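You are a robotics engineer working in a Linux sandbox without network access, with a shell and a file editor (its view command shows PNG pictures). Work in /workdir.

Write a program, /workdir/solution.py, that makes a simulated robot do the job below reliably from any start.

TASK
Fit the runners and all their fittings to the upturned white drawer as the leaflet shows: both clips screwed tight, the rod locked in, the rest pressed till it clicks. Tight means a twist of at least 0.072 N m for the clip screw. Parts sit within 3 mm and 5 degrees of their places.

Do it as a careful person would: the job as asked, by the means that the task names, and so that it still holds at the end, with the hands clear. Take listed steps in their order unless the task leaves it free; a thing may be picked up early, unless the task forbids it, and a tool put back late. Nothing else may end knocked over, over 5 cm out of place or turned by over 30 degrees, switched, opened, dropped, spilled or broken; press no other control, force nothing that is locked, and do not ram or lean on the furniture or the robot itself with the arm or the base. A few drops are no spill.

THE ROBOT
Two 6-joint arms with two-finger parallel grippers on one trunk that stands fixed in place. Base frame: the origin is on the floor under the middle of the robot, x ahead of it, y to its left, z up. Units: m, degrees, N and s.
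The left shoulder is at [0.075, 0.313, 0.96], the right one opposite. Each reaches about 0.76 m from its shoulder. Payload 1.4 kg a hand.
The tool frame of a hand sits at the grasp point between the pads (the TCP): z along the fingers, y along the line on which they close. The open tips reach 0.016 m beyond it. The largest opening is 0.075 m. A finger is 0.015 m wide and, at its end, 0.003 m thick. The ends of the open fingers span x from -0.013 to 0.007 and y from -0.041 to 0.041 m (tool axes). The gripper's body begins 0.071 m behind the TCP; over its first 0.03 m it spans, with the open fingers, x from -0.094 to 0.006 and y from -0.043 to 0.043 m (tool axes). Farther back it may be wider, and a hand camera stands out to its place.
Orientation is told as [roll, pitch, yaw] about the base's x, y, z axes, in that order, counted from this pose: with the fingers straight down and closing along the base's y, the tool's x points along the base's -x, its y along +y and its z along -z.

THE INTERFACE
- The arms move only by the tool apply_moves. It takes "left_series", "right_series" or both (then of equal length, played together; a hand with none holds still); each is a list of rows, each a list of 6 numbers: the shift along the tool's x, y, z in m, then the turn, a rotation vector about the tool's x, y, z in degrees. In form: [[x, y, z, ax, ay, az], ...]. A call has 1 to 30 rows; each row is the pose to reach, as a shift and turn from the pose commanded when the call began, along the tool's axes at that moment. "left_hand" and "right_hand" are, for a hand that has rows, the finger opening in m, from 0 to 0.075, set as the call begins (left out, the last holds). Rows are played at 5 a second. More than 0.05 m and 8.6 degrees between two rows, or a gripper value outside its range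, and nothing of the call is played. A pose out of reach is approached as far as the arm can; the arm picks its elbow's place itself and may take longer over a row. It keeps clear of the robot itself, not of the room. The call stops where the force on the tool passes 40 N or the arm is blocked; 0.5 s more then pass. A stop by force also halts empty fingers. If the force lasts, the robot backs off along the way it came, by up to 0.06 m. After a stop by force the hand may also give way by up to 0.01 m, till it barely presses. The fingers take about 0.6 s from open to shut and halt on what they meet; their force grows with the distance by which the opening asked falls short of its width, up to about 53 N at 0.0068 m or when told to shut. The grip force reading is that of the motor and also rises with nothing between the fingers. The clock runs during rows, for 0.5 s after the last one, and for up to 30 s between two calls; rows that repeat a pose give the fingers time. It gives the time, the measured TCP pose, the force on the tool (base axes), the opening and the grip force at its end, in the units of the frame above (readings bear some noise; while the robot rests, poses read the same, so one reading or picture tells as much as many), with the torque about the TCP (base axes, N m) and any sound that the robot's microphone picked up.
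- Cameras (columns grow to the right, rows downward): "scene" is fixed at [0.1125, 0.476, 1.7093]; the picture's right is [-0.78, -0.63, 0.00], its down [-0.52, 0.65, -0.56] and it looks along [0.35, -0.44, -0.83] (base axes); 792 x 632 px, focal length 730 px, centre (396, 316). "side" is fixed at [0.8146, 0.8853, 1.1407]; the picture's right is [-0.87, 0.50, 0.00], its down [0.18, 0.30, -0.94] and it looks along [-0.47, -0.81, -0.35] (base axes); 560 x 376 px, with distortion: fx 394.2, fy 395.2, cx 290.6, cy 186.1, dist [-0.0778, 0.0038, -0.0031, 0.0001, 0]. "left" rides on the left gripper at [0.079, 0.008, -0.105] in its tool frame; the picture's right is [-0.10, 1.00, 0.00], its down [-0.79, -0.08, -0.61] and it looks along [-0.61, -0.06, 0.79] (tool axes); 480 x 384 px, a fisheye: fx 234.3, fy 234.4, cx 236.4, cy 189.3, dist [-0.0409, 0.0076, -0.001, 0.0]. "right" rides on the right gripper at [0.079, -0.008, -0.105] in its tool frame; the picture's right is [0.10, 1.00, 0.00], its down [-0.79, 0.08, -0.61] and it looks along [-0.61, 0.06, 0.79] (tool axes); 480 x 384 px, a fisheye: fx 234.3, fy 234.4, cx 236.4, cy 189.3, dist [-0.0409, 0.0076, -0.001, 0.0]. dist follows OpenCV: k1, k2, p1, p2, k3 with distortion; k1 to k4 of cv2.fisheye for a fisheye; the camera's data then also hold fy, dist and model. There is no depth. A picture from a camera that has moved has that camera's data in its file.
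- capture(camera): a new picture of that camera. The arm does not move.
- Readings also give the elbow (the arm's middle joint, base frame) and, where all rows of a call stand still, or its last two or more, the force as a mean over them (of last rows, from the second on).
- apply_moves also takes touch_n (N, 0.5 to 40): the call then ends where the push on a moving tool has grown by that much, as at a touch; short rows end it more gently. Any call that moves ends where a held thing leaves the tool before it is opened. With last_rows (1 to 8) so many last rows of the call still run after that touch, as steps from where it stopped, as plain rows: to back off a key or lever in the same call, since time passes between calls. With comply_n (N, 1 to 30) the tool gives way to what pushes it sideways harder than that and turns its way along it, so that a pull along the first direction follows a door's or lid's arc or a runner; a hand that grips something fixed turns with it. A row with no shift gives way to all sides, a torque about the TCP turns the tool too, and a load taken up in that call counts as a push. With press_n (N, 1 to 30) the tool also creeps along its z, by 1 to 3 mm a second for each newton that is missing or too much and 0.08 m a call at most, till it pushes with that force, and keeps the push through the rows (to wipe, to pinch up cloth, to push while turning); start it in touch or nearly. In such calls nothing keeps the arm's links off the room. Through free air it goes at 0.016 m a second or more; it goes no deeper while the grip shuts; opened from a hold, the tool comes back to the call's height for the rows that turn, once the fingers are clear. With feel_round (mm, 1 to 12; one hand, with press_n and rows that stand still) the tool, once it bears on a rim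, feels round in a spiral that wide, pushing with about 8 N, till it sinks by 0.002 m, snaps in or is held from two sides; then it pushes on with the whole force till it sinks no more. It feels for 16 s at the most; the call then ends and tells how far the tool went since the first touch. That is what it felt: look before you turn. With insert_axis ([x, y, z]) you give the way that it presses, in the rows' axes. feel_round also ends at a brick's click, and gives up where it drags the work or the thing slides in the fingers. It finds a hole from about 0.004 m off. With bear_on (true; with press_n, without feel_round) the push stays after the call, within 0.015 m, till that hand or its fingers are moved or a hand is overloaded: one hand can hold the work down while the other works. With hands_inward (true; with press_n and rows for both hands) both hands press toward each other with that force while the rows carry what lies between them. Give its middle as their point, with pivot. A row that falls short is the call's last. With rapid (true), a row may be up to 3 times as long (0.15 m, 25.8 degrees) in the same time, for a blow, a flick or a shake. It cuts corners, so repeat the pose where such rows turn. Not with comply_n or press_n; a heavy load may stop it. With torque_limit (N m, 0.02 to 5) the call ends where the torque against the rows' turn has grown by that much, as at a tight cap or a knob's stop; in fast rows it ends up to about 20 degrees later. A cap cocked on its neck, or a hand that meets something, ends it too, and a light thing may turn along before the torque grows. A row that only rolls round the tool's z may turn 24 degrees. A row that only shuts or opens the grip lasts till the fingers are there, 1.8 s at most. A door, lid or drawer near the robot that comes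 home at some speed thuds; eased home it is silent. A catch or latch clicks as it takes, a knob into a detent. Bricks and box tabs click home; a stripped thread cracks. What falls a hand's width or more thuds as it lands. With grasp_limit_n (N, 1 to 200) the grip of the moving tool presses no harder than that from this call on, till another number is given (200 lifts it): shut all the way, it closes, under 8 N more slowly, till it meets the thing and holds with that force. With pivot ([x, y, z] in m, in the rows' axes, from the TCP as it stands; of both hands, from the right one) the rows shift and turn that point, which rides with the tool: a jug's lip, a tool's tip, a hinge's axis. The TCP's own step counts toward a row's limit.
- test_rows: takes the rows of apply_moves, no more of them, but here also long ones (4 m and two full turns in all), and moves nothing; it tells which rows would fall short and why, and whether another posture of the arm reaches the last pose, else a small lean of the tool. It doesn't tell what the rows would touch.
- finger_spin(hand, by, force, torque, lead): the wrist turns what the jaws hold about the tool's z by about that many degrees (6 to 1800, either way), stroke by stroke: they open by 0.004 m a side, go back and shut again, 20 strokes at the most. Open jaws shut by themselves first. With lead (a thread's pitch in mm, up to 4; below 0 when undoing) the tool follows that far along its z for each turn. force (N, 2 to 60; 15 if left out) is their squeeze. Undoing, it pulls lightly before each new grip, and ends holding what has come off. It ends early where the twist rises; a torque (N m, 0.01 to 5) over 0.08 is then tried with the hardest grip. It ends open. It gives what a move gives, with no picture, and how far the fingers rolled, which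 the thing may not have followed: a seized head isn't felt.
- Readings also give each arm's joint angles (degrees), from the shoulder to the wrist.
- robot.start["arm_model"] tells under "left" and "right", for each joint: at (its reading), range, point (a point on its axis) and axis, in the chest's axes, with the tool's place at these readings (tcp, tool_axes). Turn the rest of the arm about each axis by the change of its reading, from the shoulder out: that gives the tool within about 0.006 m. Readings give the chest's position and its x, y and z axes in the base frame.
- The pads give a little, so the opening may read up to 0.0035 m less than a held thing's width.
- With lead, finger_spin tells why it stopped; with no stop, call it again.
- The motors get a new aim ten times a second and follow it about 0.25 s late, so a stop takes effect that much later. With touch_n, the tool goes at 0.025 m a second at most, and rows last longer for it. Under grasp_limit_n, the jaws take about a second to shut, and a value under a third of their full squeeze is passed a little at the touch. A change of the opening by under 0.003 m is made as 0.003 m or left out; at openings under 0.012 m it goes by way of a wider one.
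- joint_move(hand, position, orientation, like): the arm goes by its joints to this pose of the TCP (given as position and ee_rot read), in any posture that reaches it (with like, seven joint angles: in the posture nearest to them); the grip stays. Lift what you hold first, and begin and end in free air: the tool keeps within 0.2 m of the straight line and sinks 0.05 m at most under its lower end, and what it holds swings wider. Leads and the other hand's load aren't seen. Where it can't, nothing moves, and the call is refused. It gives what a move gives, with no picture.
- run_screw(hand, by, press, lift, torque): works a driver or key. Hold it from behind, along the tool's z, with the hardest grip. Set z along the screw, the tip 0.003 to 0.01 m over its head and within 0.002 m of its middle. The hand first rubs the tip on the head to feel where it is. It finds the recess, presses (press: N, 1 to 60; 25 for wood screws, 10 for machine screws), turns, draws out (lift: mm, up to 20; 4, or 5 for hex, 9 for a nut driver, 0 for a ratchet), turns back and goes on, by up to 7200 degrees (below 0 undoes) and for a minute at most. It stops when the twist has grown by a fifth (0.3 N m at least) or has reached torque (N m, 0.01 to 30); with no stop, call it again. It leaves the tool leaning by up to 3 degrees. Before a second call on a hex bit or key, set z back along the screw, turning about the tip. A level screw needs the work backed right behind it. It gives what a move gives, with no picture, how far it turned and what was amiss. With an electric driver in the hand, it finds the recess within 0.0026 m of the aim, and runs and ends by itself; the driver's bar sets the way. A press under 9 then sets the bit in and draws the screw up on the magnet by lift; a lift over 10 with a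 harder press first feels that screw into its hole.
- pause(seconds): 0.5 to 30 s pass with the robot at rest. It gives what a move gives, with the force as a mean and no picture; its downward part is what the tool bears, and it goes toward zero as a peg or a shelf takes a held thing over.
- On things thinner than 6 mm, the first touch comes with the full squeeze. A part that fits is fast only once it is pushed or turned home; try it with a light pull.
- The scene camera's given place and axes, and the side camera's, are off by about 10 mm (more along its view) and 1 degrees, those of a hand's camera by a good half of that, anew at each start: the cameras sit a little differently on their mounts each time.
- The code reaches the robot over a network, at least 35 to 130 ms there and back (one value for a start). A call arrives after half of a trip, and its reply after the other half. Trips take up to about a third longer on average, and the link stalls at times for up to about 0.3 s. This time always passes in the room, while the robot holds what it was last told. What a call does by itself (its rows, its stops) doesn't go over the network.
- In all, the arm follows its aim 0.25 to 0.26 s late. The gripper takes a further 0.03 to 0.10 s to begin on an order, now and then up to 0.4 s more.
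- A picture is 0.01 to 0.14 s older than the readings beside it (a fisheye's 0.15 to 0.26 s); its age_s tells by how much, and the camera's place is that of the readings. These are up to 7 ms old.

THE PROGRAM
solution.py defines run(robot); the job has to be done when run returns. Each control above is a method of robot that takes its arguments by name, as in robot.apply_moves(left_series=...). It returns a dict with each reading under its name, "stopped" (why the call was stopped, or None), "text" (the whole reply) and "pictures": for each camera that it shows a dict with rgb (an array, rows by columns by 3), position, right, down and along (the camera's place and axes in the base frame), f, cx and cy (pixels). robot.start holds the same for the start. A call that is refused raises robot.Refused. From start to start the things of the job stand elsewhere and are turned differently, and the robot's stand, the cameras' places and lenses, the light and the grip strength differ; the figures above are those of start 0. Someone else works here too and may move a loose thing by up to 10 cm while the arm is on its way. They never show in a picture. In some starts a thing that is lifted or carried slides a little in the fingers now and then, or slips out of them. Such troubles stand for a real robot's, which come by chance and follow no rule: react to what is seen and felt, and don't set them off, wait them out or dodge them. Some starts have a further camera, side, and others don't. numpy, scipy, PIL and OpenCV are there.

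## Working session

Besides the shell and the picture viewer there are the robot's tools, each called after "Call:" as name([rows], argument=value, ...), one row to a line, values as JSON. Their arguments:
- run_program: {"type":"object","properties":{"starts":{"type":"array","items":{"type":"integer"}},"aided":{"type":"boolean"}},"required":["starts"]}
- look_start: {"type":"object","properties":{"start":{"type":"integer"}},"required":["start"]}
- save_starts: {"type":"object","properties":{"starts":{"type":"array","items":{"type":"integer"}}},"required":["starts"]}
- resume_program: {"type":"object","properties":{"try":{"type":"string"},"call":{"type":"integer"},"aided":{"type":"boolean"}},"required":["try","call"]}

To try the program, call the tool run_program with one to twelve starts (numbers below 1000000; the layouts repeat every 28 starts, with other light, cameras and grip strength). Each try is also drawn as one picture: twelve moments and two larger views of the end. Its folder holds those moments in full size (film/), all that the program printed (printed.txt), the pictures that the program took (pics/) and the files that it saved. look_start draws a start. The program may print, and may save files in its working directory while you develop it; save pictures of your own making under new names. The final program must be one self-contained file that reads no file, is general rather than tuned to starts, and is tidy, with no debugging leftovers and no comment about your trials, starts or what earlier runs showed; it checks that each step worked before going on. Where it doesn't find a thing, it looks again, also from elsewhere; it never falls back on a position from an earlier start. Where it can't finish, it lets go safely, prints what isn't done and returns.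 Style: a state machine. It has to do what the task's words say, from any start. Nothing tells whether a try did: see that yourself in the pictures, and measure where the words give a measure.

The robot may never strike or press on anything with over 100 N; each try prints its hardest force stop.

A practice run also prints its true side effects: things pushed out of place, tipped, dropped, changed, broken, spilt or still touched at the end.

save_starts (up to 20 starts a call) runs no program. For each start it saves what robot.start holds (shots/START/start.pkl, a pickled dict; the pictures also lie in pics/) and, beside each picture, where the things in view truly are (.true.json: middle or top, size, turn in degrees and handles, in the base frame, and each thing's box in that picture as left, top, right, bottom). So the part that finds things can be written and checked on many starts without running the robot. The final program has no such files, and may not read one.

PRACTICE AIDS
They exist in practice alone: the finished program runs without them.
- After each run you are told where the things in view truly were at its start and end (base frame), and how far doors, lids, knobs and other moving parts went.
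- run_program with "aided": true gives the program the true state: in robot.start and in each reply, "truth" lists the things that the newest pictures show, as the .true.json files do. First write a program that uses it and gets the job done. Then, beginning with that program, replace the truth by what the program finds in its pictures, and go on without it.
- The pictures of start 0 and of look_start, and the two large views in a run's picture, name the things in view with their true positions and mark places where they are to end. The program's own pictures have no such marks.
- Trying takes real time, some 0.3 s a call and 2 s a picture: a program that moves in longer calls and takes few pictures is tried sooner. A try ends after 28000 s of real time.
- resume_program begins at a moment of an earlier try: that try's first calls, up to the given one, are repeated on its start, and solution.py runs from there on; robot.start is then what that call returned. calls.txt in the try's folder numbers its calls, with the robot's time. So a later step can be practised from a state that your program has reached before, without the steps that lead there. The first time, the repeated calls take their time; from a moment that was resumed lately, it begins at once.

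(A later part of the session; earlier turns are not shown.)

```bash
cd /workdir; export OMP_NUM_THREADS=1; python tools/brief.py runs/040_start631 runs/037_start603; grep -n "left runner\|leave\|laid\|sighting\|take " runs/040_start631/log.txt | head -150
```

```text
# runs/040_start631
   98 +41  left clip:  Stg.pc
  139 +40  right clip:  Stg.pc
  179 +260 right screw:  Stg.c =s19xT
  439 +321 left screw:  Stg.c =s17xTsxT
  760 +42  left lever:  Stg...Pc
  802 +90  left wheel:  Ltg_ Ltg.Pc
  892 +43  right lever:  Stg.Pc
  935 +33  right wheel:  Stg.Pc
  968 +49  right runner:  Stg..pPc
 1017 +1487left runner:  Ltg_ Ltg_ Ltg_ Ltg_ Ltg_ Ltg_ Ltg_ Ltg_ Ltg_ Ltg_ Ltg_ Ltg_ Ltg_ Ltg_ Ltg_ Ltg_ Ltg_ Ltg_ Ltg_ Ltg_ Ltg_ Ltg_ Ltg_ Ltg_ Ltg_ Ltg_ Ltg_ Ltg_ Ltg_ Ltg_ Ltg_ Ltg_ Ltg_ Ltg_ Ltg_ Ltg_ Ltg_ Ltg_ Ltg_ Ltg_ Ltg_#
 2504 +70  right damper:  Ltg.Pc =tgPc
 2574 +104 right buffer:  LRg_ Ltg.4Pc
 2678 +38  right bearing:  Stg.pPc
 2716 +144 rod:  Stg.p.p_ Ltg.p.pc
 2860 +610 right lock:  Stg.28_ Ltg.28_ Ltg.9p4u.p4u_ Ltg.4Pc
 3470 +1159left lock:  Stg.28_ Ltg.28
# runs/037_start603
   91 +41  left clip:  Stg.pc
  132 +46  right clip:  Stg..pc
  178 +267 right screw:  Stg.c =s19xT
  445 +274 left screw:  Stg.c =s18xT
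  719 +39  left lever:  Stg..Pc
  758 +80  left wheel:  Ltg_ Ltg.Pc
  838 +37  right lever:  Stg.Pc
  875 +36  right wheel:  Stg.Pc
  911 +123 right runner:  Stg! ? LRg_ Ltg...pPc
 1034 +946 left runner:  Ltg_ Ltg_ Ltg_ Ltg_ Ltg_ Ltg_ Ltg_ Ltg_ Ltg_ Ltg_ Ltg_ Lt ? Ltg_ Ltg_ ? Ltg_ Ltg_ Ltg_ Ltg_ Ltg.6pPc
 1980 +46  left damper:  Stg...Pc
 2026 +49  left buffer:  Stg...Pc
 2075 +47  right damper:  Ltg..Pc
 2122 +74  right buffer:  LRg_ Ltg.Pc
 2196 +46  right bearing:  Stg..pPc
 2242 +86  left bearing:  Stg! ? Ltg.pPc
 2328 +176 rod:  Stg..p.p_ Ltg..p.pc
 2504 +61  right lock:  Stg..Pc
 2565 +39  left lock:  Stg.Pc
20:   39 sighting ((right buffer 0.71)) 0.05 tilt 90/91 ERR[0.2 0.1 -0.5]
23:   45 sighting ((right buffer 0.65)) 0.08 tilt 90/91 ERR[-0.1 0.4 -0.4]
29:   54 sighting ((right damper 0.76)) 0.09 tilt 91
45:   78 missing (left wheel left runner) [294.0 0.0]
50:   86 sighting ((left wheel 0.57) (left runner -0.01)) 0.04 tilt 90/90 ERR[-0.2 0.4 -0.4]
53:   90 sighting ((left wheel 0.62) (left runner 0.02)) 0.07 tilt 91/90 ERR[0.3 0.3 -0.5]
59:   98 sighting ((left runner 0.83)) 0.09 tilt 90/90 ERR[-0.5 0.3 -0.4]
60:   98 spot [206.0 356.6 7.0] -0.9 left runner
62:   98 take L 0.1/0.7 w52 o66 lean10f cz0.0 tip [-3.9 0.0 4.5] c [0.0 1.0 0.0] 
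71:  115 leave (-1 lean10f cz-0.0 [-88.0 72.0 85.0] tilt 0)
84:  139 take R 0.6/1.4 w52 o61 lean20f cz0.0 tip [-4.6 0.0 7.0] c [0.0 1.0 0.0] 
94:  155 leave (-1 lean20f cz-0.0 [-88.0 -72.0 85.0] tilt 0)
107:  179 take R 2.1/2.4 w9 o23 lean5f cz0.0 tip [0.7 0.0 -1.0] c [0.0 1.0 0.0] 
117:  192 leave (-1 lean5f cz-0.0 [-100.0 -72.0 97.0] tilt 0)
178:  439 take L 2.0/2.3 w9 o23 lean5f cz0.0 tip [0.7 0.0 -1.0] c [0.0 1.0 0.0] 
188:  456 leave (-1 lean5f cz0.0 [-100.0 72.0 97.0] tilt 0)
258:  760 take L -0.1/0.1 w14 o28 lean10c cz0.0 tip [8.3 0.0 3.1] c [0.0 1.0 0.0] 
267:  771 leave (-1 lean11c cz0.0 [-75.0 58.0 97.0] tilt 0)
281:  802 take L 1.0/3.7 w22 o36 lean21f cz-0.0 tip [4.0 -0.0 8.4] c [0.0 1.0 0.0] 
290:  823 leave (2 lean46c cz-0.5 [-92.6 301.5 25.1] tilt 41)
294:  842 laid [-90.3 302.4 25.9] TRUE([-91.0 304.0 26.0] -147 38)
299:  849 sighting ((left wheel 0.69)) 0.02 tilt 41/38 ERR[-0.1 0.1 0.1]
302:  853 sighting ((left wheel 0.67)) 0.06 tilt 40/38 ERR[-0.1 -0.0 -0.1]
304:  853 take L 0.5/0.6 w22 o36 lean30f cz0.0 tip [1.7 -0.0 3.2] c [0.0 1.0 0.0] 
313:  870 leave (-1 lean10c cz-0.0 [-76.0 84.0 97.0] tilt 0)
323:  892 take R -0.1/0.1 w14 o28 lean10c cz0.0 tip [8.3 0.0 3.1] c [0.0 1.0 0.0] 
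333:  914 leave (-1 lean12c cz-0.0 [-75.0 -58.0 97.0] tilt 0)
343:  935 take R 0.4/0.5 w22 o36 lean10c cz0.0 tip [1.7 0.0 3.2] c [0.0 1.0 0.0] 
352:  947 leave (-1 lean10c cz0.0 [-76.0 -84.0 97.0] tilt 0)
362:  968 take R 0.2/0.5 w26 o40 lean20c cz0.0 tip [2.3 0.0 17.5] c [0.0 1.0 0.0] 
371:  984 leave (-1 lean20c cz0.0 [5.0 -114.0 85.0] tilt 0)
384: 1017 == left runner loose 0 #478 [207.5 367.3 12.6] tilt 90
385: 1017 take L 0.0/45.7 w22 o36 lean10c cz-0.0 tip [-1.7 7.7 10.9] c [-0.0 -0.0 -1.0] 
395: 1039 leave (4 lean10c cz-0.0 [-24.4 239.6 31.0] tilt 90)
399: 1055 laid [-33.6 226.8 31.5] TRUE([-32.0 225.0 31.0] 69 90)
404: 1061 sighting ((left runner 0.77)) 0.07 tilt 90/90 ERR[-0.5 0.6 -0.6]
405: 1061 == left runner loose 1 #498 [-32.5 225.6 30.4] tilt 90
406: 1061 take L -0.1/45.5 w22 o36 lean10c cz-0.0 tip [-1.7 3.7 10.9] c [-0.0 -0.0 -1.0] 
415: 1079 leave (4 lean10c cz0.0 [-24.4 239.6 31.0] tilt 90)
419: 1091 laid [-32.6 226.0 31.1] TRUE([-32.0 226.0 31.0] 69 90)
424: 1096 sighting ((left runner 0.76)) 0.03 tilt 90/90 ERR[-0.7 0.5 0.4]
427: 1100 sighting ((left runner 0.79)) 0.08 tilt 90/90 ERR[-0.4 0.0 -0.9]
428: 1100 == left runner loose 2 #518 [-32.4 226.0 30.1] tilt 90
429: 1100 take L -0.1/45.5 w22 o36 lean10c cz-0.0 tip [-1.7 3.7 10.9] c [-0.0 -0.0 -1.0] 
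438: 1117 leave (4 lean10c cz0.0 [-24.4 239.6 31.0] tilt 90)
442: 1128 laid [-32.2 226.3 31.4] TRUE([-32.0 226.0 31.0] 69 90)
447: 1134 sighting ((left runner 0.76)) 0.06 tilt 90/90 ERR[-0.6 0.5 0.3]
448: 1134 == left runner loose 3 #536 [-32.6 226.5 31.3] tilt 90
449: 1134 take L -0.1/45.5 w22 o36 lean10c cz-0.0 tip [-1.7 3.7 10.9] c [-0.0 -0.0 -1.0] 
458: 1152 leave (4 lean10c cz0.0 [-24.4 239.6 31.0] tilt 90)
462: 1162 laid [-32.6 226.0 31.3] TRUE([-33.0 225.0 31.0] 69 90)
467: 1168 sighting ((left runner 0.77)) 0.04 tilt 90/90 ERR[0.2 0.6 -0.7]
470: 1172 sighting ((left runner 0.78)) 0.03 tilt 90/90 ERR[0.3 0.5 -0.4]
473: 1179 sighting ((left runner 0.77)) 0.07 tilt 90/90 ERR[0.3 0.7 -0.2]
474: 1179 == left runner loose 4 #558 [-32.7 225.7 30.8] tilt 90
475: 1179 take L -0.1/45.5 w22 o36 lean10c cz-0.0 tip [-1.7 3.7 10.9] c [-0.0 -0.0 -1.0] 
484: 1195 leave (4 lean10c cz0.0 [-24.4 239.6 31.0] tilt 90)
488: 1207 laid [-33.2 225.5 31.2] TRUE([-33.0 225.0 31.0] 69 90)
493: 1213 sighting ((left runner 0.75)) 0.07 tilt 90/90 ERR[-0.1 0.7 0.3]
494: 1213 == left runner loose 5 #575 [-33.1 225.7 31.3] tilt 90
495: 1213 take L -0.1/45.5 w22 o36 lean10c cz-0.0 tip [-1.7 3.7 10.9] c [-0.0 -0.0 -1.0] 
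504: 1227 leave (1 lean73c cz1.0 [-10.0 548.2 41.2] tilt 162)
508: 1245 laid [-5.9 543.0 25.7] TRUE([-3.0 525.0 24.0] -90 168)
513: 1253 sighting ((left runner 0.82)) 0.07 tilt 89/90 ERR[-0.8 -0.4 -0.1]
514: 1253 == left runner loose 6 #592 [-6.8 527.6 12.9] tilt 89
515: 1253 take L -0.1/49.5 w22 o36 lean10c cz-0.0 tip [-1.7 3.7 10.9] c [-0.0 -0.0 -1.0] 
524: 1266 leave (1 lean73f cz1.0 [-10.0 548.2 41.2] tilt 162)
528: 1284 laid [-7.6 544.0 24.4] TRUE([-9.0 523.0 24.0] -92 170)
533: 1292 sighting ((left runner 0.82)) 0.07 tilt 89/90 ERR[0.0 -0.1 -0.2]
534: 1292 == left runner loose 7 #609 [-10.0 531.9 12.8] tilt 89
535: 1292 take L -0.1/57.5 w22 o36 lean10c cz-0.0 tip [-1.7 3.7 10.9] c [-0.0 -0.0 -1.0] 
544: 1305 leave (1 lean73c cz1.0 [-10.0 548.2 41.2] tilt 162)
548: 1322 laid [-5.5 543.7 25.8] TRUE([-7.0 529.0 24.0] -92 167)
553: 1330 sighting ((left runner 0.8)) 0.08 tilt 89/90 ERR[-0.5 -0.2 -0.2]
554: 1330 == left runner loose 8 #626 [-8.5 548.8 12.8] tilt 89
555: 1330 take L -0.1/65.5 w22 o36 lean10c cz-0.0 tip [-1.7 3.7 10.9] c [-0.0 -0.0 -1.0] 
564: 1345 leave (1 lean72c cz1.0 [-10.0 548.2 41.2] tilt 162)
568: 1362 laid [-7.0 543.3 25.6] TRUE([-8.0 525.0 25.0] -90 165)
573: 1370 sighting ((left runner 0.82)) 0.07 tilt 89/90 ERR[-0.7 -0.3 -0.2]
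574: 1370 == left runner loose 9 #644 [-10.7 530.7 12.8] tilt 89
575: 1370 take L -0.1/73.5 w22 o36 lean10c cz-0.0 tip [-1.7 3.7 10.9] c [-0.0 -0.0 -1.0] 
584: 1384 leave (1 lean73c cz1.0 [-10.0 548.2 41.2] tilt 162)
588: 1401 laid [-7.9 543.6 24.4] TRUE([-7.0 526.0 24.0] -88 168)
593: 1409 sighting ((left runner 0.82)) 0.07 tilt 89/90 ERR[-0.7 -0.0 -0.0]
594: 1409 == left runner loose 10 #661 [-10.7 530.0 13.0] tilt 89
595: 1409 take L -0.1/81.5 w22 o36 lean10c cz-0.0 tip [-1.7 3.7 10.9] c [-0.0 -0.0 -1.0] 
604: 1422 leave (1 lean73c cz1.0 [-10.0 548.2 41.2] tilt 162)
608: 1439 laid [-7.0 543.6 24.8] TRUE([-8.0 527.0 23.0] -93 173)
613: 1447 sighting ((left runner 0.81)) 0.08 tilt 89/90 ERR[-0.4 0.3 0.1]
614: 1447 == left runner loose 11 #678 [-8.4 542.3 13.1] tilt 89
615: 1447 take L -0.1/89.5 w22 o36 lean10c cz-0.0 tip [-1.7 3.7 10.9] c [-0.0 -0.0 -1.0] 
624: 1464 leave (1 lean73c cz1.0 [-10.0 548.2 41.2] tilt 162)
628: 1481 laid [-7.9 543.8 24.6] TRUE([-7.0 526.0 23.0] -88 174)
633: 1489 sighting ((left runner 0.83)) 0.07 tilt 89/90 ERR[-0.9 0.6 -0.1]
634: 1489 == left runner loose 12 #697 [-9.9 525.6 12.9] tilt 89
635: 1489 take L -0.1/97.5 w22 o36 lean10c cz-0.0 tip [-1.7 3.7 10.9] c [-0.0 -0.0 -1.0] 
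644: 1503 leave (4 lean10c cz0.0 [-24.4 239.6 31.0] tilt 90)
648: 1517 laid [-32.6 226.4 31.0] TRUE([-32.0 226.0 31.0] 69 90)
653: 1523 sighting ((left runner 0.76)) 0.06 tilt 90/90 ERR[-0.2 0.4 0.2]
654: 1523 == left runner loose 13 #713 [-32.2 226.4 31.2] tilt 90
655: 1523 take L -0.1/97.5 w22 o36 lean10c cz0.0 tip [-1.7 3.7 10.9] c [-0.0 -0.0 -1.0] 
664: 1541 leave (4 lean10c cz0.0 [-24.4 239.6 31.0] tilt 90)
668: 1552 laid [-32.7 225.9 30.9] TRUE([-33.0 225.0 31.0] 69 90)
673: 1557 sighting ((left runner 0.76)) 0.07 tilt 90/90 ERR[0.2 0.9 0.3]
674: 1557 == left runner loose 14 #731 [-32.8 225.9 31.3] tilt 90
675: 1557 take L -0.1/97.5 w22 o36 lean10c cz-0.0 tip [-1.7 3.7 10.9] c [-0.0 -0.0 -1.0] 
684: 1575 leave (4 lean10c cz0.0 [-24.4 239.6 31.0] tilt 90)
688: 1587 laid [-33.2 225.8 31.4] TRUE([-33.0 225.0 31.0] 70 90)
693: 1593 sighting ((left runner 0.77)) 0.07 tilt 90/90 ERR[-0.3 0.8 -0.5]
694: 1593 == left runner loose 15 #749 [-33.3 225.8 30.5] tilt 90
695: 1593 take L -0.1/97.5 w22 o36 lean10c cz-0.0 tip [-1.7 3.7 10.9] c [-0.0 -0.0 -1.0] 
704: 1613 leave (4 lean10c cz-0.0 [-24.4 239.6 31.0] tilt 90)
708: 1625 laid [-33.2 226.4 30.9] TRUE([-33.0 226.0 31.0] 69 90)
713: 1630 sighting ((left runner 0.77)) 0.07 tilt 90/90 ERR[-0.1 0.1 -0.7]
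714: 1630 == left runner loose 16 #768 [-33.1 226.1 30.3] tilt 90
715: 1630 take L -0.1/97.5 w22 o36 lean10c cz-0.0 tip [-1.7 3.7 10.9] c [-0.0 -0.0 -1.0] 
724: 1646 leave (4 lean10c cz0.0 [-24.4 239.6 31.0] tilt 90)
728: 1657 laid [-32.2 226.2 31.0] TRUE([-32.0 226.0 31.0] 69 90)
733: 1663 sighting ((left runner 0.76)) 0.06 tilt 90/90 ERR[0.0 0.3 0.3]
734: 1663 == left runner loose 17 #785 [-32.0 226.3 31.3] tilt 90
735: 1663 take L -0.1/97.5 w22 o36 lean10c cz-0.0 tip [-1.7 3.7 10.9] c [-0.0 -0.0 -1.0] 
744: 1679 leave (4 lean10c cz0.0 [-24.4 239.6 31.0] tilt 90)
748: 1691 laid [-32.8 227.1 31.1] TRUE([-33.0 226.0 31.0] 69 90)
753: 1697 sighting ((left runner 0.77)) 0.07 tilt 90/90 ERR[0.2 -0.0 -0.7]
754: 1697 == left runner loose 18 #802 [-32.8 226.0 30.3] tilt 90
755: 1697 take L -0.1/97.5 w22 o36 lean10c cz-0.0 tip [-1.7 3.7 10.9] c [-0.0 -0.0 -1.0] 
764: 1715 leave (4 lean10c cz-0.0 [-24.4 239.6 31.0] tilt 90)
768: 1726 laid [-32.3 226.1 30.8] TRUE([-33.0 225.0 31.0] 69 90)
773: 1732 sighting ((left runner 0.77)) 0.07 tilt 90/90 ERR[0.2 0.2 -0.6]
774: 1732 == left runner loose 19 #820 [-32.8 225.2 30.4] tilt 90
775: 1732 take L -0.1/97.5 w22 o36 lean10c cz-0.0 tip [-1.7 3.7 10.9] c [-0.0 -0.0 -1.0] 
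784: 1748 leave (4 lean10c cz0.0 [-24.4 239.6 31.0] tilt 90)
788: 1759 laid [-31.9 227.0 31.0] TRUE([-32.0 226.0 31.0] 69 90)
793: 1764 sighting ((left runner 0.77)) 0.07 tilt 90/90 ERR[-0.1 -0.0 -0.6]
794: 1764 == left runner loose 20 #837 [-32.1 226.0 30.4] tilt 90
795: 1764 take L -0.1/97.5 w22 o36 lean10c cz-0.0 tip [-1.7 3.7 10.9] c [-0.0 -0.0 -1.0] 
804: 1782 leave (4 lean10c cz-0.0 [-24.4 239.6 31.0] tilt 90)
808: 1794 laid [-32.8 226.4 30.7] TRUE([-33.0 226.0 31.0] 69 90)
813: 1800 sighting ((left runner 0.78)) 0.03 tilt 90/90 ERR[0.2 0.4 -0.6]
816: 1804 sighting ((left runner 0.79)) 0.03 tilt 90/90 ERR[0.2 0.2 -0.3]
819: 1811 sighting ((left runner 0.78)) 0.03 tilt 90/90 ERR[0.1 0.4 -0.3]
820: 1811 == left runner loose 21 #859 [-32.9 226.4 30.7] tilt 90
821: 1811 take L -0.1/97.5 w22 o36 lean10c cz-0.0 tip [-1.7 3.7 10.9] c [-0.0 -0.0 -1.0] 
830: 1830 leave (4 lean10c cz-0.0 [-24.4 239.6 31.0] tilt 90)
834: 1842 laid [-33.3 226.2 31.2] TRUE([-32.0 226.0 31.0] 69 90)
839: 1848 sighting ((left runner 0.76)) 0.07 tilt 90/90 ERR[-0.8 0.4 -0.5]
840: 1848 == left runner loose 22 #877 [-32.8 226.4 30.5] tilt 90
841: 1848 take L -0.1/97.5 w22 o36 lean10c cz-0.0 tip [-1.7 3.7 10.9] c [-0.0 -0.0 -1.0] 
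850: 1866 leave (4 lean10c cz-0.0 [-24.4 239.6 31.0] tilt 90)
854: 1878 laid [-33.0 226.8 31.2] TRUE([-33.0 226.0 31.0] 69 90)
```

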